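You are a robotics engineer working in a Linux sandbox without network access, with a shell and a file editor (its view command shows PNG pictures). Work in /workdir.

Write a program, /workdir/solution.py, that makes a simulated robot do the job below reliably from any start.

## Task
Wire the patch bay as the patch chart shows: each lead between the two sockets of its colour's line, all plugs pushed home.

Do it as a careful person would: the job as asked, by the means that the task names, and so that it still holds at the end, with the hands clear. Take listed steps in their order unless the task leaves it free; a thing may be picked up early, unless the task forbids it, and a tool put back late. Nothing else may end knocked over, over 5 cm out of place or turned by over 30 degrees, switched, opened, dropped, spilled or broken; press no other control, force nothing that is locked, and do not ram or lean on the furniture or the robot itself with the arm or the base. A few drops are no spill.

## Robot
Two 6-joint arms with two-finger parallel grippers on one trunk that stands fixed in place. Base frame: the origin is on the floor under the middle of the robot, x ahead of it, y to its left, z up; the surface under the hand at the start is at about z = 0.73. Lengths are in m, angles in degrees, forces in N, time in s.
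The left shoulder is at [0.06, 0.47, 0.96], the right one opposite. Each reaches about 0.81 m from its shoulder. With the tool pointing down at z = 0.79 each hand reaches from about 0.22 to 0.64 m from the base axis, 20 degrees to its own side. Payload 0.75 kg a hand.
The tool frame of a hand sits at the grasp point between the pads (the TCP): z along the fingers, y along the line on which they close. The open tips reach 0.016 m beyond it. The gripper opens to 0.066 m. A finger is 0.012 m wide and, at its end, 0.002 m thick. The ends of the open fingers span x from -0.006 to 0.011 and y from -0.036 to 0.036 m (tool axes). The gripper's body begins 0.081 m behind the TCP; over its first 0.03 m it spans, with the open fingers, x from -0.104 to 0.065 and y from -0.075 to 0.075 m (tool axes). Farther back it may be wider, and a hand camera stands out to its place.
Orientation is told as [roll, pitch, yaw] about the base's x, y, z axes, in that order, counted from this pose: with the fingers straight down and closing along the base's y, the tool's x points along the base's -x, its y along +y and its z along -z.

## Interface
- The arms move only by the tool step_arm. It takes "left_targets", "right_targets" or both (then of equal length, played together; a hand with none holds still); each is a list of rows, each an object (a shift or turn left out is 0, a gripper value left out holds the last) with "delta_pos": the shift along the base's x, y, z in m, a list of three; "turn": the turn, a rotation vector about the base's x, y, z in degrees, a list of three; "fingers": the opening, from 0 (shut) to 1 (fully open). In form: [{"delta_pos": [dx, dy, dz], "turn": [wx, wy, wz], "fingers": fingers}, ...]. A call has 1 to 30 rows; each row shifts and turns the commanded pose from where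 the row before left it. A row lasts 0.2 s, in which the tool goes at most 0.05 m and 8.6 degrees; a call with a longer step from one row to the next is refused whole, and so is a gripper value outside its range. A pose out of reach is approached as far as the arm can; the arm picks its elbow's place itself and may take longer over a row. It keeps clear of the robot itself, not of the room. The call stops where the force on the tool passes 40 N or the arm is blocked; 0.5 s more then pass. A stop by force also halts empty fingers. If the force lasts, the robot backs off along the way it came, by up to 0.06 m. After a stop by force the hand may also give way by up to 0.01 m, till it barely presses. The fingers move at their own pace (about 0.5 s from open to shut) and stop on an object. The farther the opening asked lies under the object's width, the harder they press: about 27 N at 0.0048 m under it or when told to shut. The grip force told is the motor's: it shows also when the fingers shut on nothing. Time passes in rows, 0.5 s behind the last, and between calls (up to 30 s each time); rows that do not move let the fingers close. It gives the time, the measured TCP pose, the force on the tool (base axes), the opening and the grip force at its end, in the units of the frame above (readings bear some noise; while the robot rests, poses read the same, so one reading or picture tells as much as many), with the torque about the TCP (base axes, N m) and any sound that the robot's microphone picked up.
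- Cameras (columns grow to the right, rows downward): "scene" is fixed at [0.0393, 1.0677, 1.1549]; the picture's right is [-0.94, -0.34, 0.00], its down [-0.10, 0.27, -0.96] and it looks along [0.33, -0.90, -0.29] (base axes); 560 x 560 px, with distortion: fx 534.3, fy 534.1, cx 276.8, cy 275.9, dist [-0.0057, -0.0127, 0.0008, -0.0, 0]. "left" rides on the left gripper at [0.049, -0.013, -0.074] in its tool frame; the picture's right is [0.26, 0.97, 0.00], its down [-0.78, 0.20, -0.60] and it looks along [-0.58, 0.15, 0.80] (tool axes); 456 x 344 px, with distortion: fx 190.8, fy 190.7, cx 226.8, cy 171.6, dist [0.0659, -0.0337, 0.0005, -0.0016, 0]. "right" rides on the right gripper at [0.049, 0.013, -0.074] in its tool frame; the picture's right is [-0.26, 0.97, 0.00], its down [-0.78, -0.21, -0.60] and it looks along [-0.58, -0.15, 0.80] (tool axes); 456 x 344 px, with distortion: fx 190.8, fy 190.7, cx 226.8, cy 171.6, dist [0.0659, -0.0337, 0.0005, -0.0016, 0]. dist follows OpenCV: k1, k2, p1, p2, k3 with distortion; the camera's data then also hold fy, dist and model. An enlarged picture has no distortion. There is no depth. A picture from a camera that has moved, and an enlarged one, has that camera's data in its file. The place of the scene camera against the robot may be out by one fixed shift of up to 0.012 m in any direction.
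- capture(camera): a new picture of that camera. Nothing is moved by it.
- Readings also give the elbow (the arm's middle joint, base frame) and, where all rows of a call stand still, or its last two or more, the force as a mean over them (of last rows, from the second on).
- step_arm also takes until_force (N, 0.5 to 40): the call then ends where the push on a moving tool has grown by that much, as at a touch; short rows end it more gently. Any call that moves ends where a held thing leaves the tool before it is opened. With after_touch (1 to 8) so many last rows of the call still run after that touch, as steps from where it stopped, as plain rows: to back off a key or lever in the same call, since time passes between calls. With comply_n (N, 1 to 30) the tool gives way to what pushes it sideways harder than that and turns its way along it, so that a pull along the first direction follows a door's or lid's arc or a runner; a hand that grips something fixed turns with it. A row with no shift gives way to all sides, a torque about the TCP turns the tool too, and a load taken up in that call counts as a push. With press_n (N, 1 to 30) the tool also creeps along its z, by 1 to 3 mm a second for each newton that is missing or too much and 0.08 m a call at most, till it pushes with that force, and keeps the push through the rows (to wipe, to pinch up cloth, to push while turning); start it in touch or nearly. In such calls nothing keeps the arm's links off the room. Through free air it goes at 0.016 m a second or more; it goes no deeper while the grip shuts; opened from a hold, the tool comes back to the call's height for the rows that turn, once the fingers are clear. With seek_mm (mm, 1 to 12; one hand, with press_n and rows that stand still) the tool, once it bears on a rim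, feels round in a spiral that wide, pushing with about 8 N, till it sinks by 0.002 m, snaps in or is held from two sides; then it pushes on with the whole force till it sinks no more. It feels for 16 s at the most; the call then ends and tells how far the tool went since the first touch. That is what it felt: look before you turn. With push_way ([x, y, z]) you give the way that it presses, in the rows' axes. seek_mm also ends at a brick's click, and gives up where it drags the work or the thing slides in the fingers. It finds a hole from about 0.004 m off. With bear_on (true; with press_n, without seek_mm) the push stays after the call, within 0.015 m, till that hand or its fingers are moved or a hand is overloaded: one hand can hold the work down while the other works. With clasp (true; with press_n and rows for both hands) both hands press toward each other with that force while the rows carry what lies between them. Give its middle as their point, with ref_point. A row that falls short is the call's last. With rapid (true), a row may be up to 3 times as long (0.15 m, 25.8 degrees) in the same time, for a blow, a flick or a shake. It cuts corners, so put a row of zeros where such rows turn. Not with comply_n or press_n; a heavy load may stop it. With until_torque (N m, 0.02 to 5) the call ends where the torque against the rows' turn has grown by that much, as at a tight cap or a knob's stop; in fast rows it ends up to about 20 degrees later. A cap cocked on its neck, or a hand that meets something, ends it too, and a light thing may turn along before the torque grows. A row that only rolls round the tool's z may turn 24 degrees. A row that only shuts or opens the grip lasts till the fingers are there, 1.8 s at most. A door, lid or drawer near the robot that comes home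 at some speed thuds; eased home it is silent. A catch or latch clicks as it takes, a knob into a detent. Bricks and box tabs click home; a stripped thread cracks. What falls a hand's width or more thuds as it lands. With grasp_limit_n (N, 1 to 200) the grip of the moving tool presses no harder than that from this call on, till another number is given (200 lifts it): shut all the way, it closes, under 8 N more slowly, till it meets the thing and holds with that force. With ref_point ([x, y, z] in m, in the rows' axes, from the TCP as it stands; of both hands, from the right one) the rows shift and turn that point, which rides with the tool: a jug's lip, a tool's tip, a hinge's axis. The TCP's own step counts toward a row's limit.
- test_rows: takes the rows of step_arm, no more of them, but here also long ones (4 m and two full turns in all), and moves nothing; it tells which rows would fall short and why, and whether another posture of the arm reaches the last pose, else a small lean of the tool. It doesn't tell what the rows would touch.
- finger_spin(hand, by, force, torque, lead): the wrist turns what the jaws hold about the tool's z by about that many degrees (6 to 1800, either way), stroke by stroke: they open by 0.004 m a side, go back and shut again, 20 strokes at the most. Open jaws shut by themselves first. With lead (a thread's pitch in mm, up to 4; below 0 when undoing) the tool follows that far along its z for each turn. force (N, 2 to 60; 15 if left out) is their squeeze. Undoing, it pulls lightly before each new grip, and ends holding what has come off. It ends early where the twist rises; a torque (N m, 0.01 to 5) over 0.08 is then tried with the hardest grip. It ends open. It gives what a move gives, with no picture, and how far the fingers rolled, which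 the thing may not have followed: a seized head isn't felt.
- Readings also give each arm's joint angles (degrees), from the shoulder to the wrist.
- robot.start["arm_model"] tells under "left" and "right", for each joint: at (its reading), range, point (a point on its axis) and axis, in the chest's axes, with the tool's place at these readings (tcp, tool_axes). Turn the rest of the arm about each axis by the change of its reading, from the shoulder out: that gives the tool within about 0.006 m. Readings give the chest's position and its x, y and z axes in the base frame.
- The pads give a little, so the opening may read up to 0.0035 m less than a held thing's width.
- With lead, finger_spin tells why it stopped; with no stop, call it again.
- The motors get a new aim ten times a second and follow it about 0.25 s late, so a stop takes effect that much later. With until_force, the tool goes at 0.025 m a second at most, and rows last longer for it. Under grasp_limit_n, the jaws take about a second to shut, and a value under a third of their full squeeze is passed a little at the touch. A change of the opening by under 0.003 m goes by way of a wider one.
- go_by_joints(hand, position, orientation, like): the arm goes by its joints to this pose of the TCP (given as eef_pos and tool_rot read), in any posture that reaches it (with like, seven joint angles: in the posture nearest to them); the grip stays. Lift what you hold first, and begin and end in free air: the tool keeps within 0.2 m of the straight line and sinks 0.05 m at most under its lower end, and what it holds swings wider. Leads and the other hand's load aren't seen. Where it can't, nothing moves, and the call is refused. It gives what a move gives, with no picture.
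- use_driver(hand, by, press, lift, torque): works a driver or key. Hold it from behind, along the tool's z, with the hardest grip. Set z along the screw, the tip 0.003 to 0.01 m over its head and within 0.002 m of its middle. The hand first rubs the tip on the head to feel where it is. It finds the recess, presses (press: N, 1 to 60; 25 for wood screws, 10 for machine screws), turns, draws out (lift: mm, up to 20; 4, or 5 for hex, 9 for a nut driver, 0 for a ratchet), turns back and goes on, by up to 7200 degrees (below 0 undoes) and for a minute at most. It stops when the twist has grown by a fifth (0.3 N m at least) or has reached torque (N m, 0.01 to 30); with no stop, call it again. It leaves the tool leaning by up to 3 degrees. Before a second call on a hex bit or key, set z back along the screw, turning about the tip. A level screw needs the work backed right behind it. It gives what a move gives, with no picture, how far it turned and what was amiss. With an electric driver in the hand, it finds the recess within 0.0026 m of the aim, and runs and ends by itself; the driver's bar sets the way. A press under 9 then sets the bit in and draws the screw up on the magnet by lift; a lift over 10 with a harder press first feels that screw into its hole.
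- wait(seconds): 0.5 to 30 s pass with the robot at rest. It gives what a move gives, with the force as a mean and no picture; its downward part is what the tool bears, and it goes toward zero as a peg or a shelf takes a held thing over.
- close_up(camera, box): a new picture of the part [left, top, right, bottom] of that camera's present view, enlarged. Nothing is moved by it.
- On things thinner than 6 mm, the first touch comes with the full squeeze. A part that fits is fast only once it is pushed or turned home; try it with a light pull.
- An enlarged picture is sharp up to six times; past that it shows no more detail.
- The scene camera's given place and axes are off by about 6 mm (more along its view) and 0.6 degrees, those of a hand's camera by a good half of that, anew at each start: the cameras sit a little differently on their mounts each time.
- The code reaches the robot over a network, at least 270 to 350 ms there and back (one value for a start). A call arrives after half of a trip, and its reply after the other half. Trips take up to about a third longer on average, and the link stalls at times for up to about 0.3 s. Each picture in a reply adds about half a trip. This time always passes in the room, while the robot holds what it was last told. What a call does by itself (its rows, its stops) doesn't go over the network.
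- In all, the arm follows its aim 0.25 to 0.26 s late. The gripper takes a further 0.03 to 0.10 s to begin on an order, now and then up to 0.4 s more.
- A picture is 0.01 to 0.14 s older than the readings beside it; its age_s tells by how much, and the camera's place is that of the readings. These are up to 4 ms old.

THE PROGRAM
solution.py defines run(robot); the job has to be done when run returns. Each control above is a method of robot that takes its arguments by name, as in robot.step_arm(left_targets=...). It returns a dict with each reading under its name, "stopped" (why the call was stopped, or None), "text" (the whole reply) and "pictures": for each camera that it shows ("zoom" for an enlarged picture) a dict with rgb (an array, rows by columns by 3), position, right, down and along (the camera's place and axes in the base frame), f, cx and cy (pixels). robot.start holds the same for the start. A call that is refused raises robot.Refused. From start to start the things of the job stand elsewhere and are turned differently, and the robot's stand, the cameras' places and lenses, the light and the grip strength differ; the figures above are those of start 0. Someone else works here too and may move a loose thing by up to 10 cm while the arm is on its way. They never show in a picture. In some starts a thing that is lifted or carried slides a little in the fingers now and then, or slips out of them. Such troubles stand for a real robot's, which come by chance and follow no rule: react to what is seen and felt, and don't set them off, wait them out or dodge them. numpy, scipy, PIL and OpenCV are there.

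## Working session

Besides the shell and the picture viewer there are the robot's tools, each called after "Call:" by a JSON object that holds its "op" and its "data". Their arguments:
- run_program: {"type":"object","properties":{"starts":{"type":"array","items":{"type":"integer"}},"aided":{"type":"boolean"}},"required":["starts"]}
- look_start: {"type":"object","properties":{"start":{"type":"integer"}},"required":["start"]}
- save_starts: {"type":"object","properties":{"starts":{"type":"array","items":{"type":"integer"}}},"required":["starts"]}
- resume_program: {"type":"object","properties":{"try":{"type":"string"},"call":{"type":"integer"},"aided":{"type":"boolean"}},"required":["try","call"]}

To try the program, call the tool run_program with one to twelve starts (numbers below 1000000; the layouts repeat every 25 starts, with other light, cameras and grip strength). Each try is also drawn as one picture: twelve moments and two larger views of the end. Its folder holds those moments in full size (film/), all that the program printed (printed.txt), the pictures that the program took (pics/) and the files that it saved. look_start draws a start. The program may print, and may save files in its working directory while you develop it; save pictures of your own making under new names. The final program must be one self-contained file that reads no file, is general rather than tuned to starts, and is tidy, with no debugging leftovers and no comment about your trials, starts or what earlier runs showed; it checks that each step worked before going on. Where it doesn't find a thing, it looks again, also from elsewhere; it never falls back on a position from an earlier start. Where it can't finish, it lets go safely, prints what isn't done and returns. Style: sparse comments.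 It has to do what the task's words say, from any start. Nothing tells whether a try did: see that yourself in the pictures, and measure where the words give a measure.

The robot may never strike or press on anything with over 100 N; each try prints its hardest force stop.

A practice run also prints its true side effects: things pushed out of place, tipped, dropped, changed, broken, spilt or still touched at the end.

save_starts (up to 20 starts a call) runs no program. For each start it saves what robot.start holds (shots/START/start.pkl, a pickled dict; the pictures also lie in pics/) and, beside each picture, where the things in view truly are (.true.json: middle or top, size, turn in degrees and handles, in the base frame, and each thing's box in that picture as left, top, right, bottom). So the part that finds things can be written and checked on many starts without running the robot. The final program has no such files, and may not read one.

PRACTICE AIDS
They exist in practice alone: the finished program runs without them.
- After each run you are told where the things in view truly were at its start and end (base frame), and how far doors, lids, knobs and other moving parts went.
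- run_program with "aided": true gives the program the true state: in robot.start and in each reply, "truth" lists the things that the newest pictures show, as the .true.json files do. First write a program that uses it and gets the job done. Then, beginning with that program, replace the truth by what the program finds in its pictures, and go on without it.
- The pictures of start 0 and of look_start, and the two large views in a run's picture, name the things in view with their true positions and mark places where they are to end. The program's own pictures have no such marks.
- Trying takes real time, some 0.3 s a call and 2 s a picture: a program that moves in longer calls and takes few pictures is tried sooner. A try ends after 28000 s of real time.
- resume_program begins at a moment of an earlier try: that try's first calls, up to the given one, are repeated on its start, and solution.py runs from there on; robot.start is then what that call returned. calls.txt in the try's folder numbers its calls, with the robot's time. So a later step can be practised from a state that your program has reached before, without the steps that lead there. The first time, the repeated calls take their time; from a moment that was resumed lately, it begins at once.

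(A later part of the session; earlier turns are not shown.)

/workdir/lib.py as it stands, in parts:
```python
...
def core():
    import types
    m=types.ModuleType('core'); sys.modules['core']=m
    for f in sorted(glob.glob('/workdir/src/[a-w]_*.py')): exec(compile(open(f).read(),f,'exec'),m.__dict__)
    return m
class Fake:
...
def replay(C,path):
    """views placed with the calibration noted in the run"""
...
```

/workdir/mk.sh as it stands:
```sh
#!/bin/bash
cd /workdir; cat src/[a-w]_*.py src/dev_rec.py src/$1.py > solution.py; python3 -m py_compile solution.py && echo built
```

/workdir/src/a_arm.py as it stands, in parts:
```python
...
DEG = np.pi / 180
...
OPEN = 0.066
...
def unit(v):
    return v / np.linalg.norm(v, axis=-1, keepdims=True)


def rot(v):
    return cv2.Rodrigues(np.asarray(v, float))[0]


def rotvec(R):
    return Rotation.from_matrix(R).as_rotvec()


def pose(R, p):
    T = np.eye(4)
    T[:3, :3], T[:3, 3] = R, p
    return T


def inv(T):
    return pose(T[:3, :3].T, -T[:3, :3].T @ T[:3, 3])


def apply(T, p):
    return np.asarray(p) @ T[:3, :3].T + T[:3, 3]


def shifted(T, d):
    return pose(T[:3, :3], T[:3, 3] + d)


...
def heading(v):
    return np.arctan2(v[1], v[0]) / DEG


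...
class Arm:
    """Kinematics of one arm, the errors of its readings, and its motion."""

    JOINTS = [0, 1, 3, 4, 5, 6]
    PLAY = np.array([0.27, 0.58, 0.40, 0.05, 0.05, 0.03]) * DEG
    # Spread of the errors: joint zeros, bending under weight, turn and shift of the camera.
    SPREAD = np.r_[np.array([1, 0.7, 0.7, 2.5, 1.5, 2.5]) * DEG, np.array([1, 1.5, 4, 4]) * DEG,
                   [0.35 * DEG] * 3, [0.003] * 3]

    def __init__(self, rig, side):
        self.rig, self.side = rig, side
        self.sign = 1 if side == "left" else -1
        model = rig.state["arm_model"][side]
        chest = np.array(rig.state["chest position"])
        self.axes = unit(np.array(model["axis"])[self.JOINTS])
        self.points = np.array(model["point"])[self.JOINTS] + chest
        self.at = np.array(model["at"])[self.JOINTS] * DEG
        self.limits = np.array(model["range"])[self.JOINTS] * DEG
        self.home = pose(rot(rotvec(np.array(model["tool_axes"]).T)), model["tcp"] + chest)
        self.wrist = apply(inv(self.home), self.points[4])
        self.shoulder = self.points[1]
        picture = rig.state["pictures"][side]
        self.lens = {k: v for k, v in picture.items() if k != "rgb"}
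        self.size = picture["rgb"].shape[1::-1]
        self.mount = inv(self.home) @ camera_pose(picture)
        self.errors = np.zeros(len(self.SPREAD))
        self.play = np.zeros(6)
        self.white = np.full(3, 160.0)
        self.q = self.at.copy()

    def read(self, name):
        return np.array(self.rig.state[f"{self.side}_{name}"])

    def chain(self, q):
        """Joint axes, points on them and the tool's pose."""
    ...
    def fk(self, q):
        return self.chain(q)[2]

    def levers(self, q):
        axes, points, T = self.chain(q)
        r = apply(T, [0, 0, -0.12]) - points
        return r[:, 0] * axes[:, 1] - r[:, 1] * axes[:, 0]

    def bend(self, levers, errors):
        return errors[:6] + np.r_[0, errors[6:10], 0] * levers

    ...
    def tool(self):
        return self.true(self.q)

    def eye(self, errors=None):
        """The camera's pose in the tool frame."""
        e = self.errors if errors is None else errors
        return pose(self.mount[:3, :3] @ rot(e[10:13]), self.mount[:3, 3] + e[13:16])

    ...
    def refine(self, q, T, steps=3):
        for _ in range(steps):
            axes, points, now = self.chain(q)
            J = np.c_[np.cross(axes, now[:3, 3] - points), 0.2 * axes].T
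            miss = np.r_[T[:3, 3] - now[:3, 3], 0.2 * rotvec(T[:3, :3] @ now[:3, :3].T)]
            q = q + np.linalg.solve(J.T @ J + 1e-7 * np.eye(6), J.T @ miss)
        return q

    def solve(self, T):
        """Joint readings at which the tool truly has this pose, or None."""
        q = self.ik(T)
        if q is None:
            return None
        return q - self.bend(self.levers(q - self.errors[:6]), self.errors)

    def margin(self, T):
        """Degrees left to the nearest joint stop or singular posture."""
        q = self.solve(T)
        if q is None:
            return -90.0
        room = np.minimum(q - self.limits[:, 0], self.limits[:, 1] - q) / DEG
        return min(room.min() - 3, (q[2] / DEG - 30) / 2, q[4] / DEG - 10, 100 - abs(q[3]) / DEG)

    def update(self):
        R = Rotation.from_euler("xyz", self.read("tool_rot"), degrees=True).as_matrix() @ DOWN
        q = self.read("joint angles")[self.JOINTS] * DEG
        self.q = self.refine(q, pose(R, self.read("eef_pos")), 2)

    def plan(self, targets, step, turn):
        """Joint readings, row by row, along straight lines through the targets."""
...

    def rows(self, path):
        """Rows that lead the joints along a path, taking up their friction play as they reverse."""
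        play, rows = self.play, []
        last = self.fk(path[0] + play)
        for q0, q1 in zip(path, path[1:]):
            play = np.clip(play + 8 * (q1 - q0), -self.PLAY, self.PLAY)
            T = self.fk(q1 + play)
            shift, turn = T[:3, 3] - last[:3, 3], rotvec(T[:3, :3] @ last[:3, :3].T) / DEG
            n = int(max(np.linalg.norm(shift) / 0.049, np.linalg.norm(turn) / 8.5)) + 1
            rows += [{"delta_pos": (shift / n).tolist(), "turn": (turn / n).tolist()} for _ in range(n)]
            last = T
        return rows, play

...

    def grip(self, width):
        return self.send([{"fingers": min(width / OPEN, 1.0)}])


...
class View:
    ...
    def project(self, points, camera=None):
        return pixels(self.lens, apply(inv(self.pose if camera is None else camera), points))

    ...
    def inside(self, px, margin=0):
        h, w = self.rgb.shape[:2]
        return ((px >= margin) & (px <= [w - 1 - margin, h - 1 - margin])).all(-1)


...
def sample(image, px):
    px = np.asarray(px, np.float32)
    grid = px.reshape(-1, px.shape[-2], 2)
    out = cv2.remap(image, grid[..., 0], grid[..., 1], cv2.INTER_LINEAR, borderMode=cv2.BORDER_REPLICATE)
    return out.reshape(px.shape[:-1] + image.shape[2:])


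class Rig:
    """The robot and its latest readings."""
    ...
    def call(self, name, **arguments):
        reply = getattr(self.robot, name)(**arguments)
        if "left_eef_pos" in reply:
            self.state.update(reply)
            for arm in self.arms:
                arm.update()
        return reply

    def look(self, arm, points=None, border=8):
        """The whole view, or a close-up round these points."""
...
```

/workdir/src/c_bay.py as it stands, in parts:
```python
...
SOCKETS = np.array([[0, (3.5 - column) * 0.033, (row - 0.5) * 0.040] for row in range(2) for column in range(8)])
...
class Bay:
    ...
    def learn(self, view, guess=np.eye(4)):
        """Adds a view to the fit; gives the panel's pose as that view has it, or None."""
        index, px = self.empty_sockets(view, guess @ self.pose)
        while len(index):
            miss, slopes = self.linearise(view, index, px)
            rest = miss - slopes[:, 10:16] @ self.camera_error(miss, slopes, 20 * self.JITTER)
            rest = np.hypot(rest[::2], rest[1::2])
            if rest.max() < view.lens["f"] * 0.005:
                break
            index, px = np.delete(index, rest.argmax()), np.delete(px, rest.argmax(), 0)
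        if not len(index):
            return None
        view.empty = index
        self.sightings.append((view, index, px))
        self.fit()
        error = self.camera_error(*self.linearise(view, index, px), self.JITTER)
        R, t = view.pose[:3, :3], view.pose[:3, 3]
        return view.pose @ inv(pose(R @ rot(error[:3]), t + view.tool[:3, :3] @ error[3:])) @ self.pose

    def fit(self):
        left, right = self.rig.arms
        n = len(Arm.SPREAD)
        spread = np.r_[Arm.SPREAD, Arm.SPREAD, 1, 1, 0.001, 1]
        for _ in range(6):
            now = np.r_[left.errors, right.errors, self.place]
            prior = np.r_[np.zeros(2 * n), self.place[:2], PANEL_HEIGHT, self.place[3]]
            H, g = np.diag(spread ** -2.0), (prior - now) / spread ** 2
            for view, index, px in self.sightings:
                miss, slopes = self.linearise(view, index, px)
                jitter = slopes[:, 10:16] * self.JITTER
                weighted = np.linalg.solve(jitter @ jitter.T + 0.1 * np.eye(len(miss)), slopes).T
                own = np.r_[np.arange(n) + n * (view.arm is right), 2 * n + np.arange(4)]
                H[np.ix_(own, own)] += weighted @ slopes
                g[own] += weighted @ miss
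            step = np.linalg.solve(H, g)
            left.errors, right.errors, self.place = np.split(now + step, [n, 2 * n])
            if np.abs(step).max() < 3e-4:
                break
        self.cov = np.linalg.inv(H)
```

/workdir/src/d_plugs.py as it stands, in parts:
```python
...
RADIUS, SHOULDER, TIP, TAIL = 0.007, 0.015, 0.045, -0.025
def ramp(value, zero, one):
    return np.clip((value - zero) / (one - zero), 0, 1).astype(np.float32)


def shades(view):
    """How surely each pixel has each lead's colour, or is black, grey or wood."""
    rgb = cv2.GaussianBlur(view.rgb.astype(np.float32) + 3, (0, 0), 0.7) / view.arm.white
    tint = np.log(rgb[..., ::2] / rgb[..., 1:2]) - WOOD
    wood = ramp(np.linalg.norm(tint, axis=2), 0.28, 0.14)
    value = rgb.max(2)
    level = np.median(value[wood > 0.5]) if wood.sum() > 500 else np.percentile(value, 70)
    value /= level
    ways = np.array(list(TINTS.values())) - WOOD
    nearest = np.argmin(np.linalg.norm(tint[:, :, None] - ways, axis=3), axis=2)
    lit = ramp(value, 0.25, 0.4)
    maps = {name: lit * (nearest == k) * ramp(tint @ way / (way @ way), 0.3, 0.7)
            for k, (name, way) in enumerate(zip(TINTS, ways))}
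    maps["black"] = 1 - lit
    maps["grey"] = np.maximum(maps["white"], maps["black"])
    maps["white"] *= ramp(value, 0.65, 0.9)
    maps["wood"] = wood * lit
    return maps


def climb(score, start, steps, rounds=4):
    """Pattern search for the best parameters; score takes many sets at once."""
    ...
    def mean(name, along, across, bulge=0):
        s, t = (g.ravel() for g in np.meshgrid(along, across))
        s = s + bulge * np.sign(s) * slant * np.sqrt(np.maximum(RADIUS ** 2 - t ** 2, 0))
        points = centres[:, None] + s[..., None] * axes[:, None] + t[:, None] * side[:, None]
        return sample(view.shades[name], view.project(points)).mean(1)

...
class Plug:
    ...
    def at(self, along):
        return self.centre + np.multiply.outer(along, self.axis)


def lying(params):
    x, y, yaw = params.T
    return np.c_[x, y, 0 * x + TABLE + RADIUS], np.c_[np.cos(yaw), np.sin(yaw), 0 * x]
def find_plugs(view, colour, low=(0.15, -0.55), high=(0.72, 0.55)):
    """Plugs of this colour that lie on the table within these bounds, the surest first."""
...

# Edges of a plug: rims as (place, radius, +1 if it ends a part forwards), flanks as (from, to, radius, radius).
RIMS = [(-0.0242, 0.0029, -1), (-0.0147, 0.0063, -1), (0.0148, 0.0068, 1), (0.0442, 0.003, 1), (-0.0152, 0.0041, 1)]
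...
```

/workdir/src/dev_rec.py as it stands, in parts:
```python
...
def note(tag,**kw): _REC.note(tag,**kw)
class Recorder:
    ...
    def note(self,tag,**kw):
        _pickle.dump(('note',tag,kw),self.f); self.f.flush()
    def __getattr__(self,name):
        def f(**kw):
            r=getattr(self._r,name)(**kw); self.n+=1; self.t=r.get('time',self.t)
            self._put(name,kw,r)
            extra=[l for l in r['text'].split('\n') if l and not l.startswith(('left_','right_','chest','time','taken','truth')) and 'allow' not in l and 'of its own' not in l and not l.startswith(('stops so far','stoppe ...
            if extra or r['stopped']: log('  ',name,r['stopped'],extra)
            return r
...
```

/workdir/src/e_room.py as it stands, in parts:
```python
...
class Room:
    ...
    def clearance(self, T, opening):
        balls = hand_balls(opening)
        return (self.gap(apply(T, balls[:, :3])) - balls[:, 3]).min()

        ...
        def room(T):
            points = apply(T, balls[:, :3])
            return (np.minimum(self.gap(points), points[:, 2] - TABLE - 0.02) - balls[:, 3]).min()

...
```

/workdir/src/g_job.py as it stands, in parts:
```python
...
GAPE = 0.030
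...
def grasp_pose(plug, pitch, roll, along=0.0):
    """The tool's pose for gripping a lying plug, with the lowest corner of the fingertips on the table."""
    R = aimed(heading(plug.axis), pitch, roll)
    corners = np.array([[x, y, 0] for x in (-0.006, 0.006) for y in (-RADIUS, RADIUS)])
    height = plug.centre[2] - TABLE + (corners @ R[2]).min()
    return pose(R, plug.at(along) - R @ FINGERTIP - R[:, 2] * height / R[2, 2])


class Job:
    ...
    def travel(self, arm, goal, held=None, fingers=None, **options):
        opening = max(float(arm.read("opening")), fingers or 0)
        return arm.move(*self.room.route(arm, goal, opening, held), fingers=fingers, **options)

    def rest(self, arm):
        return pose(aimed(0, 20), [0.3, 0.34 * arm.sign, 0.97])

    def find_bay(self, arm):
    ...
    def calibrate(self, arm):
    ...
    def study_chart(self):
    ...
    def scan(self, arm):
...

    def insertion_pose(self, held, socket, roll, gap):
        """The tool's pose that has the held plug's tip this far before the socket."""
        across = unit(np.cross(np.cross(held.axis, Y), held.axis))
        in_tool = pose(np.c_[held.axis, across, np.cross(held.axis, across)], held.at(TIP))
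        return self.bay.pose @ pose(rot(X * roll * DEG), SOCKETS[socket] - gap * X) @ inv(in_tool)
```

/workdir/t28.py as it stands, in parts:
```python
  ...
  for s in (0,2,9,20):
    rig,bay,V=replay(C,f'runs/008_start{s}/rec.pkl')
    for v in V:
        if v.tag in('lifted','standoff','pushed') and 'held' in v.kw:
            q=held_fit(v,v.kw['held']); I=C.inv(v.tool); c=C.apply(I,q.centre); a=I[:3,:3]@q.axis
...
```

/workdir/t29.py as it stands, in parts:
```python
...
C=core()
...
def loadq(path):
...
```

```bash
cd /workdir && cat > t31.py <<'E'
from t29 import *
def feed(path,gain=np.ones(10)):
    log=LOG[path]; rig=C.Rig(Fake(log[0][2])); D=[[],[]]
    for e in log:
        if e[0]=='note' and e[1]=='calibrated':
            for a,er in zip(rig.arms,e[2]['errors']): a.errors=er*np.r_[gain,np.ones(6)]
    tq=lambda a: a.q+a.bend(a.levers(a.q),a.errors)
    cmd=[a.tool for a in rig.arms]; qc=[tq(a) for a in rig.arms]
    for name,args,r in log[1:]:
        if name!='step_arm': continue
        rig.state.update(r)
        for i,a in enumerate(rig.arms):
            q0=a.q.copy(); a.update(); rows=args.get(a.side+'_targets')
            if not rows: continue
            qs=[qc[i]]
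            for w in rows:
                cmd[i]=C.pose(C.rot(np.array(w.get('turn',[0,0,0]))*C.DEG)@cmd[i][:3,:3],cmd[i][:3,3]+w.get('delta_pos',[0,0,0])); qs.append(a.refine(qs[-1],cmd[i],3))
            qc[i]=qs[-1]
            if r['stopped'] or 'press_n' in args: cmd[i]=a.tool; qc[i]=tq(a); continue
            D[i].append(np.r_[(qc[i]-tq(a))/C.DEG,(qs[-1]-qs[max(-3,-len(qs))])/C.DEG,a.levers(a.q),a.tool[2,3],r['time'],(a.q-q0)/C.DEG,a.q/C.DEG])
    return [np.array(d) for d in D],rig
LOG={p:loadq(p) for p in sorted(glob.glob('runs/008_*/rec.pkl'))}
for gain in (np.ones(10),np.r_[np.ones(6),np.zeros(4)],np.r_[np.zeros(6),np.ones(4)]):
  print()
  for path in LOG:
    D,rig=feed(path,gain)
    for i,d in enumerate(D):
        d=d[d[:,18]>0.79]
        o=[]
        for j in range(6):
            m=np.abs(d[:,6+j])>(0.8 if j<3 else -1)
            A=np.c_[np.ones(m.sum()),np.tanh(d[m,6+j]*3)]
            k=np.linalg.lstsq(A,d[m,j],rcond=None)[0]; o.append(f"{k[0]:5.2f} {k[1]:4.2f} s{(d[m,j]-A@k).std():4.2f}")
        print(path[5:16],i,len(d),' | '.join(o), rig.arms[i].errors[:10]/C.DEG if gain.all() else '')
E
python3 t31.py
```

```text
008_start0/ 0 34 -0.13 0.08 s0.75 | -0.11 0.72 s1.06 |  0.40 0.20 s1.89 |  3.05 -0.27 s3.88 | -1.62 0.79 s3.51 | -1.72 -0.16 s4.47 [ 0.81  0.35  0.31 -2.92  0.25 -3.18 -0.24 -1.24 -0.53 -1.96]
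008_start0/ 1 15  0.08 0.24 s0.39 |  1.04 0.89 s0.44 | -1.76 1.28 s1.43 | -0.24 0.22 s1.13 |  0.75 0.16 s1.36 |  0.93 -0.17 s1.29 [ 0.52  0.65 -0.25 -0.89 -0.47 -2.28 -0.39 -0.89 -0.77 -0.86]
008_start2/ 0 19  0.36 0.18 s0.42 |  0.10 0.83 s1.11 | -0.46 0.97 s2.30 | -0.11 -0.36 s2.73 | -0.41 -0.25 s2.44 |  0.91 -0.45 s2.43 [ 0.43  0.27 -0.43 -1.07  1.98  0.09 -0.01 -0.16  1.02  0.64]
008_start2/ 1 20  0.17 -0.07 s0.56 |  0.15 0.79 s0.97 |  0.13 0.92 s2.25 |  2.12 0.02 s4.99 | -1.41 1.03 s3.65 | -0.78 -0.73 s5.52 [ 0.71  0.34  0.39 -2.51  1.58 -4.85 -0.23 -1.24 -0.69  0.02]
008_start20 0 29  0.33 0.03 s0.82 |  0.07 0.87 s1.18 |  0.29 0.54 s2.04 |  0.52 0.37 s3.19 | -1.71 0.83 s3.84 |  0.87 0.15 s3.09 [ 0.94  0.39 -0.16 -2.13  1.61  1.18 -0.34 -0.07 -1.83 -1.74]
008_start20 1 15  0.22 0.11 s0.60 |  0.65 1.09 s0.92 | -1.28 1.42 s1.74 |  0.04 0.32 s3.71 |  0.64 0.33 s2.81 |  2.34 -0.67 s3.28 [ 1.    0.66 -0.25 -2.88  1.81  3.75 -0.46  0.11 -2.16 -3.18]
008_start9/ 0 26  0.02 0.02 s0.40 |  0.50 0.94 s0.93 | -0.56 0.77 s1.79 |  0.27 -0.03 s1.82 |  0.38 -0.42 s1.69 |  0.22 0.33 s2.14 [ 0.57  0.19 -0.05 -1.19 -1.16  1.05 -0.08 -0.5  -0.46 -1.62]
008_start9/ 1 22 -0.18 -0.10 s0.68 |  0.47 0.90 s0.70 |  0.05 0.44 s1.87 |  1.36 -0.26 s2.88 | -0.38 0.15 s2.57 | -0.37 0.54 s2.97 [ 0.86  0.52 -0.58 -2.45 -0.02 -2.38 -0.14 -0.13  1.09 -0.68]

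008_start0/ 0 32 -0.13 0.10 s0.76 |  0.03 0.76 s1.09 |  0.27 0.25 s2.10 |  3.29 -0.33 s4.28 | -1.66 1.03 s3.76 | -1.88 -0.26 s4.98 
008_start0/ 1 15  0.10 0.23 s0.42 |  1.24 0.87 s0.51 | -2.14 1.37 s1.62 | -0.20 0.20 s1.43 |  0.85 0.18 s1.52 |  1.03 -0.29 s1.50 
008_start2/ 0 19  0.36 0.18 s0.43 |  0.12 0.84 s1.11 | -0.49 0.98 s2.32 | -0.09 -0.38 s2.79 | -0.40 -0.24 s2.46 |  0.93 -0.46 s2.46 
008_start2/ 1 20  0.17 -0.06 s0.57 |  0.21 0.82 s1.06 |  0.10 0.97 s2.50 |  2.32 -0.01 s5.51 | -1.61 1.16 s4.01 | -0.95 -0.79 s6.12 
008_start20 0 28  0.36 0.02 s0.85 |  0.13 0.87 s1.25 |  0.26 0.59 s2.17 |  0.48 0.40 s3.36 | -1.86 0.86 s4.09 |  0.99 0.16 s3.26 
008_start20 1 15  0.24 0.09 s0.64 |  0.71 1.07 s0.97 | -1.44 1.48 s1.83 | -0.02 0.30 s3.83 |  0.68 0.36 s2.93 |  2.38 -0.66 s3.44 
008_start9/ 0 25  0.03 0.01 s0.39 |  0.56 0.90 s0.96 | -0.78 0.94 s1.79 |  0.15 0.09 s1.76 |  0.40 -0.36 s1.81 |  0.40 0.48 s2.09 
008_start9/ 1 22 -0.18 -0.10 s0.68 |  0.48 0.89 s0.71 |  0.07 0.43 s1.91 |  1.39 -0.29 s2.91 | -0.45 0.16 s2.64 | -0.38 0.54 s3.03 

008_start0/ 0 34  0.01 0.38 s0.32 | -0.05 0.50 s0.51 |  0.15 0.43 s0.68 | -0.18 0.33 s1.24 | -0.92 0.43 s1.04 |  0.18 0.29 s1.32 
008_start0/ 1 15  0.05 0.33 s0.22 |  0.51 0.61 s0.43 | -0.98 0.92 s0.55 |  0.03 0.29 s0.78 |  0.23 0.17 s0.62 |  0.08 0.15 s0.77 
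008_start2/ 0 20  0.21 0.19 s0.18 |  0.28 0.76 s0.75 | -0.54 1.00 s1.53 | -0.48 0.20 s0.97 | -0.12 -0.10 s1.18 |  0.67 0.21 s1.00 
008_start2/ 1 21  0.14 0.17 s0.15 |  0.14 0.55 s0.53 | -0.02 0.75 s1.17 |  0.26 0.07 s0.96 | -0.65 0.45 s1.40 | -0.13 0.08 s1.09 
008_start20 0 31  0.14 0.26 s0.34 |  0.28 0.68 s0.64 | -0.23 0.62 s1.07 | -0.48 0.34 s1.00 | -0.58 0.25 s1.27 |  0.52 0.36 s1.00 
008_start20 1 15  0.19 0.22 s0.18 |  0.43 0.55 s0.40 | -1.04 0.84 s0.55 | -0.01 0.39 s1.06 |  0.33 0.26 s0.61 |  0.16 0.16 s1.03 
008_start9/ 0 26  0.05 0.14 s0.16 |  0.02 0.78 s0.70 | -0.28 0.55 s1.48 | -0.11 0.16 s0.75 | -0.43 -0.30 s1.57 |  0.09 0.08 s0.84 
008_start9/ 1 23 -0.11 0.23 s0.21 | -0.06 0.60 s0.73 |  0.27 0.39 s0.92 |  0.02 -0.01 s0.73 | -0.95 0.10 s1.24 |  0.01 0.19 s0.57 
```

```bash
cd /workdir && python3 - <<'E'
s=open('src/d_plugs.py').read()
i=s.index("# Edges of a plug")
s=s[:i]+'''# Points on a plug's edges, seen from behind: place along it, radius, angle round it, and slope if on a flank.
FAR, NEAR = np.r_[112:145:8, -144:-111:8], np.r_[-60:61:12]
EDGES = np.array(
    [(place, radius, angle * DEG, np.nan) for place, radius, angles in (
        (-0.0242, 0.0029, FAR), (-0.0152, 0.0041, NEAR), (-0.0147, 0.0063, FAR), (0.0148, 0.0068, NEAR),
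        (0.0442, 0.003, NEAR)) for angle in angles]
    + [(place, radius + slope * (place - first), side * 90 * DEG, slope) for first, last, radius, slope in (
        (-0.023, -0.017, 0.0031, 0.12), (-0.012, 0.012, 0.0067, 0), (0.026, 0.043, 0.0031, 0))
       for place in np.linspace(first, last, 8) for side in (1, -1)])


def outlines(centres, axes, eye):
    """Points on the edges of many plugs, and the edges' normals across the line of sight."""
    place, radius, angle, slope = EDGES.T[..., None]
    centres, axes, flank = centres[:, None], axes[:, None], ~np.isnan(slope)
    side = unit(np.cross(axes, centres - eye))
    near = np.cross(axes, side)
    angle = angle - flank * np.sign(angle) * radius / ((eye - centres) * near).sum(2, keepdims=True)
    out = np.cos(angle) * near + np.sin(angle) * side
    points = centres + place * axes + radius * out
    tangents = np.where(flank, axes + np.nan_to_num(slope) * out, np.cos(angle) * side - np.sin(angle) * near)
    return points, unit(np.cross(tangents, points - eye))


def edge_score(view, centres, axes, width=0.0005):
    points, normals = outlines(centres, axes, view.pose[:3, 3])
    a, b = (sample(view.soft, view.project(points + s * width * normals)) for s in (1, -1))
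    return np.minimum(np.linalg.norm(a - b, axis=2), 2.0).mean(1)


def edge_offsets(view, points, normals, reach):
    """How far along the normals the picture's edges lie, and how distinct they are."""
    cell = 0.25 * np.linalg.norm(points[0] - view.pose[:3, 3]) / view.lens["f"]
    t = np.arange(-int(2 * reach / cell) - 4, int(2 * reach / cell) + 5) * cell
    line = sample(view.soft, view.project(points[:, None] + t[:, None] * normals[:, None]))
    step, t = np.linalg.norm(line[:, 8:] - line[:, :-8], axis=2), t[4:-4]
    step = cv2.blur(step, (3, 1))
    peak = (step == cv2.dilate(step, np.ones((1, 7)))) * np.sqrt(step) * np.exp(-0.5 * (t / reach) ** 2)
    best = peak.argmax(1)
    return t[best], ramp(step[np.arange(len(best)), best], 0.15, 0.8) * (np.abs(t[best]) < 1.9 * reach)


def fit_outline(view, plug, spread):
    """The plug nearby whose outline follows the picture; spread is for its shift and turn in the tool's axes."""
    prior, R = plug, np.kron(np.eye(2), view.tool[:3, :3])
    weights = R @ np.diag(np.array(spread) ** -2.0) @ R.T
    for reach in (0.0006, 0.0004, 0.0003):
        points, normals = (v[0] for v in outlines(plug.centre[None], plug.axis[None], view.pose[:3, 3]))
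        offsets, trust = edge_offsets(view, points, normals, reach)
        trust *= view.inside(view.project(points), 3)
        J = np.c_[normals, np.cross(points - plug.centre, normals)]
        back = np.r_[prior.centre - plug.centre, np.cross(plug.axis, prior.axis)]
        step = np.zeros(6)
        for _ in range(5):
            w = trust / (1 + ((offsets - J @ step) / (0.5 * reach)) ** 2) / 0.0004 ** 2
            step = np.linalg.solve(J.T * w @ J + weights, J.T @ (w * offsets) + weights @ back)
        agreed = np.mean(trust * (np.abs(offsets - J @ step) < 0.0003))
        plug = Plug(plug.colour, plug.centre + step[:3], rot(step[3:]) @ plug.axis, agreed)
    return plug


def find_held(view, guess):
    """The plug between the fingers, in the tool frame."""
    R = view.tool[:3, :3]

    def placed(params):
        along, y, lift, tilt = params.T[..., None]
        up = np.cross(Y, guess.axis)
        centres = guess.centre + along * guess.axis + y * Y + lift * up
        return apply(view.tool, centres), (np.cos(tilt) * guess.axis + np.sin(tilt) * up) @ R.T

    def score(params):
        return edge_score(view, *placed(params))

    fits = []
    for slide, tilt in ((2, 4), (8, 12), (14, 36)):
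        grid = itertools.product(range(-slide, slide + 1), (-0.8, 0, 0.8), [0], range(-tilt, tilt + 1, 2))
        grid = np.array(list(grid)) * [0.001, 0.001, 0.001, DEG]
        for start in grid[np.argsort(-score(grid))[:2]]:
            best = climb(score, start, [0.0005, 0.0003, 0.001, DEG], 2)[0]
            plug = Plug(guess.colour, *(v[0] for v in placed(best[None])), 0)
            fits.append(fit_outline(view, plug, [0.002, 0.0007, 0.002, DEG, 5 * DEG, DEG]))
        plug = max(fits, key=lambda p: p.score)
        if plug.score > 0.8:
            break
    return plug.moved(inv(view.tool))
'''
s=s.replace('''        return self.centre + np.multiply.outer(along, self.axis)
''','''        return self.centre + np.multiply.outer(along, self.axis)

    def moved(self, T):
        return Plug(self.colour, apply(T, self.centre), T[:3, :3] @ self.axis, self.score)
''')
open('src/d_plugs.py','w').write(s)

s=open('src/c_bay.py').read()
s=s.replace('''        if not len(index):
            return None
        view.empty = index
''','''        return self.add(view, index, px) if len(index) else None

    def find_hole(self, view, index):
        """Like learn, for a view between the fingers that shows one socket only."""
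        angles = np.arange(0, 360, 15) * DEG
        ring = np.c_[0 * angles, np.cos(angles), np.sin(angles)]
        grey = np.log(cv2.GaussianBlur(view.rgb.mean(2).astype(np.float32) + 8, (0, 0), 0.7))

        def contrast(offsets, inner, outer):
            centres = SOCKETS[index] + np.c_[np.zeros(len(offsets)), offsets]
            a, b = (sample(grey, view.project(apply(self.pose, centres[:, None] + r * ring))) for r in (inner, outer))
            return np.sort(np.minimum(b - a, 1.0), axis=1)[:, 6:].mean(1)

        grid = np.array(list(itertools.product(np.arange(-0.005, 0.0051, 0.0005), repeat=2)))
        start = grid[contrast(grid, 0.0029, 0.0047).argmax()]
        best, score = climb(lambda offsets: contrast(offsets, 0.0033, 0.0039), start, [0.0003] * 2, 3)
        log('hole', best * 1000, round(score, 2))
        if score < 0.25:
            return None
        return self.add(view, np.array([index]), view.project(apply(self.pose, [SOCKETS[index] + np.r_[0, best]])))

    def add(self, view, index, px):
        view.empty = index
''')
open('src/c_bay.py','w').write(s)

s=open('src/a_arm.py').read()
i=s.index("    def rows(self, path):"); j=s.index("    def grip(self")
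s=s[:i]+'''    def aims(self, path):
        """Commands that lead the joints along a path, taking up their friction play as they reverse."""
        play, aims = np.clip(self.aim - path[0], -self.PLAY, self.PLAY), []
        for q0, q1 in zip(path, path[1:]):
            play = np.clip(play + 8 * (q1 - q0), -self.PLAY, self.PLAY)
            aims.append(q1 + play)
        return aims

    def steer(self, aims, fingers=None, **options):
        rows, poses = [], [self.fk(q) for q in [self.aim, *aims]]
        for A, B in zip(poses, poses[1:]):
            shift, turn = B[:3, 3] - A[:3, 3], rotvec(B[:3, :3] @ A[:3, :3].T) / DEG
            n = int(max(np.linalg.norm(shift) / 0.049, np.linalg.norm(turn) / 8.5)) + 1
            rows += [{"delta_pos": (shift / n).tolist(), "turn": (turn / n).tolist()} for _ in range(n)]
        if fingers is not None:
            rows[0]["fingers"] = min(fingers / OPEN, 1.0)
        self.aim = aims[-1]
        return self.send(rows, **options)

    def send(self, rows, **options):
        for k in range(0, len(rows), 30):
            reply = self.rig.call("step_arm", **{self.side + "_targets": rows[k:k + 30]}, **options)
            if reply["stopped"]:
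                self.aim, self.doubt = self.q.copy(), 1.0
                break
        return reply

    def move(self, *targets, step=0.035, turn=7.5, **options):
        """A move through free air, from which the arm learns how its joints trail their commands."""
        path = self.plan(targets, step, turn)
        aims = self.aims(path)
        reply = self.steer(aims, **options)
        if not reply["stopped"]:
            lag, span = self.aim - self.q, np.abs(path[-1] - path[0]).max()
            play = aims[-1] - path[-1] if span > 5 * DEG else np.clip(lag, -self.PLAY, self.PLAY)
            # The wrist strays anew with every move, so only a part of its miss is worth correcting.
            self.doubt += 0.02 + (span / (15 * DEG)) ** 2
            self.aim = self.q + play + (lag - play) * np.r_[0, 0, 0, 1, 1, 1] / (1 + self.doubt)
            self.doubt /= 1 + self.doubt
        return reply

    def give(self, point, force):
        """How far the joints yield when this point of the tool exerts a force."""
        axes, points, T = self.chain(self.q)
        return np.cross(axes, apply(T, point) - points) @ force / self.STIFFNESS

'''+s[j:]
s=s.replace("        self.play = np.zeros(6)\n","").replace("        self.q = self.at.copy()\n","        self.q, self.aim, self.doubt = self.at.copy(), self.at.copy(), 1.0\n")
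s=s.replace("    # Spread of the errors","    STIFFNESS = np.array([50.0, 150, 190, 60, 100, 50])\n    # Spread of the errors")
open('src/a_arm.py','w').write(s)
s=open('lib.py').read()
s=s.replace("    return m\n","    m.log=lambda *a: print('   ',*a); m.note=lambda *a,**k: None\n    return m\n",1)
open('lib.py','w').write(s)
E
cat > t32.py <<'E'
from lib import *
import time
C=core()
np.set_printoptions(precision=2)
for s in (0,2,9,20):
    rig,bay,V=replay(C,f'runs/008_start{s}/rec.pkl')
    bay.add=lambda *a: None
    for v in V:
        if v.tag in('lifted','standoff') and 'held' in v.kw:
            g=v.kw['held']; t=time.time(); q=C.find_held(v,C.Plug(g['colour'],g['centre']*[1,0,1],C.unit(g['axis']*[1,0,1]),0)); a=q.axis
            print(s,v.n,v.tag,q.colour,round(q.score,2),q.centre*1000,round(np.arctan2(a[2],-a[0])/C.DEG,1),round(a[1]/C.DEG,1),q.at(0.045)*1000,round(time.time()-t,2),end='' if 'sock' in v.kw else '\n')
            if 'sock' in v.kw: bay.find_hole(v,v.kw['sock'])
E
python3 t32.py
```

```text
0 67 lifted red 0.8 [ 4.71  0.24 10.37] 21.5 0.8 [-37.16   0.9   26.84] 0.45
0 70 standoff red 0.9 [ 5.62  0.36 10.13] 21.9 0.3 [-36.13   0.56  26.91] 0.06    hole [-0.48 -0.93] 0.98
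0 72 standoff red 0.95 [ 5.56  0.06 10.16] 21.9 0.1 [-36.2    0.13  26.94] 0.04    hole [-0.25 -1.15] 0.84
0 94 lifted white 0.88 [ 7.38  0.07 11.11] 21.8 1.0 [-34.38   0.85  27.86] 0.07
0 97 standoff white 0.9 [ 8.07  0.13 10.52] 22.1 0.4 [-33.61   0.43  27.47] 0.05    hole [-0.7  -0.58] 0.98
0 99 standoff white 0.92 [ 7.74  0.29 11.01] 21.9 0.4 [-34.01   0.59  27.79] 0.05    hole [-0.5  -0.38] 0.91
0 125 lifted green 0.87 [4.02 0.07 9.59] 21.6 -0.2 [-37.82  -0.11  26.16] 0.06
0 128 standoff green 0.94 [ 4.54 -0.31  9.41] 19.1 -0.4 [-37.98  -0.61  24.13] 0.06    hole [-1.05 -0.  ] 1.0
0 130 standoff green 0.94 [5.02 0.13 9.3 ] 19.4 -0.1 [-37.42   0.07  24.24] 0.06    hole [-1.08  0.12] 0.89
0 152 lifted orange 0.34 [12.7   1.68  8.24] 59.4 0.1 [-10.24   1.75  46.96] 0.5
2 63 lifted red 0.9 [ 5.84 -0.39  9.74] 21.8 -0.6 [-35.95  -0.84  26.44] 0.05
2 66 standoff red 0.89 [ 6.18 -0.49  9.64] 21.8 -0.8 [-35.6   -1.1   26.34] 0.08    hole [0.42 0.07] 0.96
2 68 standoff red 0.86 [ 6.   -0.23  9.67] 21.7 -0.6 [-35.81  -0.68  26.3 ] 0.08    hole [ 0.45 -0.35] 0.74
2 90 lifted white 0.89 [9.07 0.77 8.2 ] 23.2 -0.5 [-32.3    0.41  25.91] 0.07
2 93 standoff white 0.77 [8.41 0.65 8.51] 22.1 -0.7 [-33.28   0.13  25.44] 0.36    hole [-4.08  5.67] 0.33
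2 95 standoff white 0.72 [8.73 0.88 7.23] 20.0 0.0 [-33.55   0.92  22.65] 0.43    hole [ 0.27 -0.43] 0.51
2 122 lifted blue 0.9 [ 6.61  0.75 10.6 ] 21.0 -0.5 [-35.4    0.33  26.71] 0.07
2 125 standoff blue 0.74 [ 6.4   0.52 11.19] 20.7 0.1 [-35.69   0.59  27.09] 0.34    hole [4.17 2.77] 0.27
2 127 standoff blue 0.83 [ 6.51  0.43 10.96] 20.6 0.1 [-35.61   0.52  26.79] 0.07    hole [-1.95 -1.  ] 0.36
9 67 lifted red 0.86 [ 4.36 -0.41  9.38] 21.9 0.1 [-37.41  -0.35  26.13] 0.08
9 70 standoff red 0.92 [ 4.64 -0.59  9.9 ] 22.0 -0.4 [-37.09  -0.92  26.75] 0.09    hole [-0.55 -0.  ] 0.7
9 72 standoff red 0.93 [ 4.87 -0.55  9.26] 22.2 -0.3 [-36.79  -0.77  26.27] 0.06    hole [ 0.12 -0.43] 0.65
9 94 lifted white 0.92 [ 4.91 -0.43  8.94] 21.9 -0.8 [-36.84  -1.04  25.74] 0.06
9 97 standoff white 0.95 [ 5.06 -0.04  8.66] 22.0 -0.7 [-36.66  -0.58  25.51] 0.07    hole [-0.5 -0.8] 0.55
9 99 standoff white 0.95 [ 5.24 -0.16  8.71] 22.2 -0.7 [-36.44  -0.74  25.68] 0.07    hole [-0.48 -0.7 ] 0.56
9 124 lifted purple 0.92 [ 3.95 -0.37  8.46] 20.6 -0.8 [-38.17  -1.01  24.28] 0.05
9 127 standoff purple 0.93 [ 4.31 -0.25  8.12] 20.8 -0.1 [-37.77  -0.34  24.08] 0.05    hole [-0.28 -0.45] 0.56
9 129 standoff purple 0.94 [ 4.54 -0.26  8.18] 21.0 -0.1 [-37.47  -0.33  24.31] 0.1    hole [-0.3  -0.43] 0.58
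9 151 lifted green 0.92 [ 5.66 -0.76  9.54] 21.6 1.0 [-36.18   0.01  26.09] 0.07
9 154 standoff green 0.9 [ 5.87 -0.61  9.38] 21.8 0.3 [-35.91  -0.37  26.09] 0.06    hole [-0.05  1.57] 1.0
9 156 standoff green 0.87 [ 5.83 -0.36  9.78] 21.6 0.4 [-36.01  -0.06  26.34] 0.04    hole [0.07 1.42] 1.0
20 69 lifted red 0.87 [ 4.74  0.11 10.14] 20.1 -0.2 [-37.51  -0.04  25.62] 0.05
20 72 standoff red 0.93 [ 4.64 -0.51 10.16] 19.8 -0.4 [-37.69  -0.81  25.44] 0.04    hole [ 0.35 -0.8 ] 0.95
20 74 standoff red 0.95 [ 4.82 -0.09 10.36] 19.9 -0.2 [-37.48  -0.25  25.71] 0.06    hole [ 0.12 -0.78] 0.8
20 96 lifted white 0.88 [5.36 0.06 9.66] 22.3 0.8 [-36.28   0.72  26.71] 0.06
20 99 standoff white 0.93 [ 5.6  -0.04  9.73] 22.3 0.4 [-36.03   0.25  26.83] 0.05    hole [3.07 1.42] 0.86
20 101 standoff white 0.94 [ 5.66 -0.23  9.55] 22.5 0.3 [-35.92  -0.02  26.75] 0.06    hole [3.15 1.42] 0.92
20 126 lifted green 0.93 [ 5.76 -0.05  9.58] 23.1 0.8 [-35.64   0.56  27.21] 0.06
20 129 standoff green 0.93 [5.7  0.18 9.83] 23.3 0.5 [-35.62   0.6   27.66] 0.05    hole [3.45 0.92] 0.87
20 131 standoff green 0.92 [5.59 0.02 9.74] 23.2 0.4 [-35.76   0.36  27.5 ] 0.05    hole [2.42 1.07] 0.89
```

```bash
cd /workdir && python3 - <<'E'
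s=open('src/c_bay.py').read()
s=s.replace('''        return self.add(view, index, px) if len(index) else None
''','''        if not len(index):
            return None
        view.empty = index
@@''')
i=s.index("@@"); j=s.index("        self.sightings.append((view, index, px))")
hole=s[i+2:s.index("    def add(self")]
s=s[:i]+s[j:]
hole=hole.replace('"""Like learn, for a view between the fingers that shows one socket only."""','"""The panel\'s pose from a view between the fingers that shows one socket only, or None."""')
hole=hole[:hole.index("        if score < 0.25")]+"        return self.pose @ pose(np.eye(3), np.r_[0, best]) if score > 0.4 else None\n"
s=s.replace("\n    def fit(self):",hole+"\n    def fit(self):")
open('src/c_bay.py','w').write(s)
s=open('src/g_job.py').read()
i=s.index("    def insertion_pose")
s=s[:i]+'''    def insertion_pose(self, held, mouth, roll, tip):
        """The tool's pose that has the held plug's tip at this place in the frame of a socket's mouth."""
        across = unit(np.cross(np.cross(held.axis, Y), held.axis))
        in_tool = pose(np.c_[held.axis, across, np.cross(held.axis, across)], held.at(TIP))
        return mouth @ pose(rot(X * roll * DEG), tip) @ inv(in_tool)
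'''
open('src/g_job.py','w').write(s)
s=open('src/dev_rec.py').read()
s=s.replace("('stops so far','stopped in')","('stops so far','stopped in','stops')").replace("if l and not l.startswith(('left_'","if l and 'stops so far' not in l and not l.startswith(('left_'")
open('src/dev_rec.py','w').write(s)
E
cat > src/x_exp2.py <<'E'
np.set_printoptions(precision=2,suppress=True,linewidth=250)
def where(arm,held,mouth):
    p=held.moved(inv(mouth)@arm.tool); return p
def show(arm,tag,held,mouth):
    p=where(arm,held,mouth)
    log(f'{tag:10s}','tip',p.at(TIP)*1000,'body',p.centre[1:]*1000,'F',mouth[:3,:3].T@arm.read('force'),'lag',(arm.aim-arm.q)/DEG,'open',arm.read('opening'))
    return p.at(TIP)
def run(robot):
    robot=Recorder(robot)
    try: run2(robot)
    except Exception: log(_tb.format_exc()); raise
def sight(job,arm,held,sock,tag):
    note(tag,colour=held.colour,held=vars(held),sock=sock)
    v=job.rig.look(arm,np.r_[apply(arm.tool,held.at(np.array([-0.03,0.05]))),apply(job.bay.pose,SOCKETS[sock]+[[0,0,0.008]])],8)
    h=find_held(v,held); log('held',round(h.score,2),h.centre*1000,round(np.arctan2(h.axis[2],-h.axis[0])/DEG,1),round(h.axis[1]/DEG,1))
    P=job.bay.find_hole(v,sock)
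    return (h if h.score>0.6 else held),(None if P is None else P@pose(np.eye(3),SOCKETS[sock]))
def through(job,arm,held,mouth,roll,tips):
    path=[arm.q]+[arm.solve(job.insertion_pose(held,mouth,roll,np.array(t)*1e-3)) for t in tips]
    return arm.steer(arm.aims(path))
def attempt(job,arm,held,mouth,roll,variant):
    IP=lambda t: job.insertion_pose(held,mouth,roll,np.array(t)*1e-3)
    up=1.5*arm.sign if variant==1 else 0
    arm.move(IP([-4,up,0]),step=0.005); t=show(arm,f'near{variant}',held,mouth)
    if abs(t[2])>0.001 or abs(t[1]-up*1e-3)>0.002:
        arm.move(IP([-2.5,up,0]),step=0.005); t=show(arm,f'near{variant}',held,mouth)
    tips=[[x,up,0] for x in (-1.5,-0.5,0.5,1.5,2.5,3.2,4)]
    if variant==2:
        tips=tips[:5]+[[2.5+0.1*k,2*np.sin(k*np.pi/2.5),0.9*np.sin(k*np.pi/7.5)] for k in range(1,16)]
    through(job,arm,held,mouth,roll,tips); t=show(arm,f'POKE{variant}',held,mouth)
    return t
def run2(robot):
    job=Job(robot); rig=job.rig; L,R=job.arms
    for a in job.arms: a.move(job.rest(a))
    for a in (R,L):
        job.find_bay(a); job.calibrate(a); job.scan(a)
        if a is L: job.study_chart(); log(job.lines)
        job.travel(a,job.rest(a))
    note('calibrated',errors=[a.errors for a in job.arms],place=job.bay.place,white=[a.white for a in job.arms],known={c:[vars(p) for p in ps] for c,ps in job.known.items()},chart=job.room.chart,lines=job.lines)
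    count=0
    for colour in ('red','white','purple','blue','green','orange'):
        sock=job.lines[colour][0]; best=None; mouth=job.bay.pose@pose(np.eye(3),SOCKETS[sock])
        for p in job.known[colour][:2]:
            for arm in job.arms:
                for roll in (0,-10,10,-20,20):
                    G=grasp_pose(p,22,roll); H=shifted(G,0.05*Z)
                    held=p.moved(inv(G))
                    if min(arm.margin(G),arm.margin(H))<3 or min(job.room.clearance(T,GAPE) for T in (G,H))<0.008: continue
                    for r2 in (0,-10,10,-20,20):
                        I=job.insertion_pose(held,mouth,r2,0.032*X)
                        if arm.margin(I)>4:
                            cost=abs(roll)+abs(r2)-min(arm.margin(I),15)-500*min(job.room.clearance(H,GAPE),0.04)
                            if best is None or cost<best[0]: best=(cost,p,arm,roll,r2)
        if best is None: log(colour,'no direct way'); continue
        _,p,arm,roll,r2=best; log('=====',colour,arm.side,roll,r2)
        for k in range(2):
            job.travel(arm,shifted(grasp_pose(p,22,roll),(0.05,0.025)[k]*Z),fingers=GAPE)
            note('hover',colour=colour); v=rig.look(arm,p.at(np.array([-0.05,0.065])),20)
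            f=find_plugs(v,colour,p.centre[:2]-0.04,p.centre[:2]+0.04)
            if not f: break
            q=min(f,key=lambda q:np.linalg.norm(q.centre-p.centre)); log('hover',(q.centre-p.centre)*1000,heading(q.axis)-heading(p.axis),q.score); p=q
        if not f: log('lost'); job.travel(arm,job.rest(arm)); continue
        G=grasp_pose(p,22,roll)
        arm.move(shifted(G,-0.001*Z),step=0.008); log('down',(arm.tool-G)[:3,3]*1000)
        arm.grip(0); log('shut',(arm.tool-G)[:3,3]*1000)
        held=p.moved(inv(arm.tool)); held.centre[1]=0; held.axis[1]=0; held.axis=unit(held.axis)
        arm.move(shifted(G,0.05*Z),step=0.02)
        if arm.read('opening')<0.008: log('empty'); arm.grip(OPEN); job.travel(arm,job.rest(arm)); continue
        IP=lambda t: job.insertion_pose(held,mouth,r2,np.array(t)*1e-3)
        job.travel(arm,IP([-30,0,0]),held,step=0.025)
        trial=0
        while trial<14:
            arm.move(IP([-14,-1.5*arm.sign,0]),step=0.008); show(arm,'standoff',held,mouth)
            held,m=sight(job,arm,held,sock,'standoff')
            if m is not None: mouth=m
            t=attempt(job,arm,held,mouth,r2,(trial+count)%3)
            trim=np.zeros(3)
            for again in range(2):
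                if t[0]>0.0025: break
                trim[1:]-=1000*t[1:]
                through(job,arm,held,mouth,r2,[[2.5,0,0]+trim*0.5,[2.5,0,0]+trim,[3,0,0]+trim,[4,0,0]+trim]); t=show(arm,'again',held,mouth)
            if t[0]>0.0015:
                through(job,arm,held,mouth,r2,[[x,0,0] for x in (5.5,7,8)]); t=show(arm,'CONFIRM',held,mouth)
            if trial<3:
                note('poked',colour=colour,held=vars(held),sock=sock); rig.look(arm,apply(arm.tool,held.at(np.array([0.0,0.055]))),10)
            trial+=1
            if trial>=6 and t[0]>0.0045: break
        force=0; trim=np.zeros(6); snap=False; last=t[0]
        if t[0]>0.0045:
          for k in range(16):
            goal=arm.solve(IP([min(t[0]*1000+5,33),0,0])); here=arm.solve(IP([t[0]*1000,0,0]))
            aim=goal+arm.PLAY*np.sign(goal-here)+arm.give(held.centre,force*mouth[:3,0])+trim
            r=arm.steer(list(np.linspace(arm.aim,aim,5)[1:])); t=show(arm,f'push F{force}',held,mouth)
            snap=snap or 'snap' in str(r.get('heard'))
            if r['stopped'] or snap or force>=28: break
            trim+=0.6*(arm.solve(IP([t[0]*1000,0,0]))-arm.q)
            if t[0]-last<0.0025: force+=4
            last=t[0]
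        note('pushed',colour=colour,held=vars(held),sock=sock); rig.look(arm,apply(arm.tool,held.at(np.array([-0.03,0.05]))),10)
        arm.steer(list(np.linspace(arm.aim,arm.solve(IP([t[0]*1000,0,0])),5)[1:])); show(arm,'unloaded',held,mouth)
        arm.grip(0.022); show(arm,'opened',held,mouth)
        job.room.filled[sock]=colour
        arm.move(shifted(arm.tool,0.05*Z-0.02*mouth[:3,0]),step=0.015,fingers=0.022)
        note('after',colour=colour,sock=sock); rig.look(arm,apply(job.bay.pose,SOCKETS[sock]+[[-0.06,0,0],[0,0,0.02]]),20)
        job.travel(arm,job.rest(arm))
        count+=1
        if count>=3: break
E
./mk.sh x_exp2
```

```text
built
```

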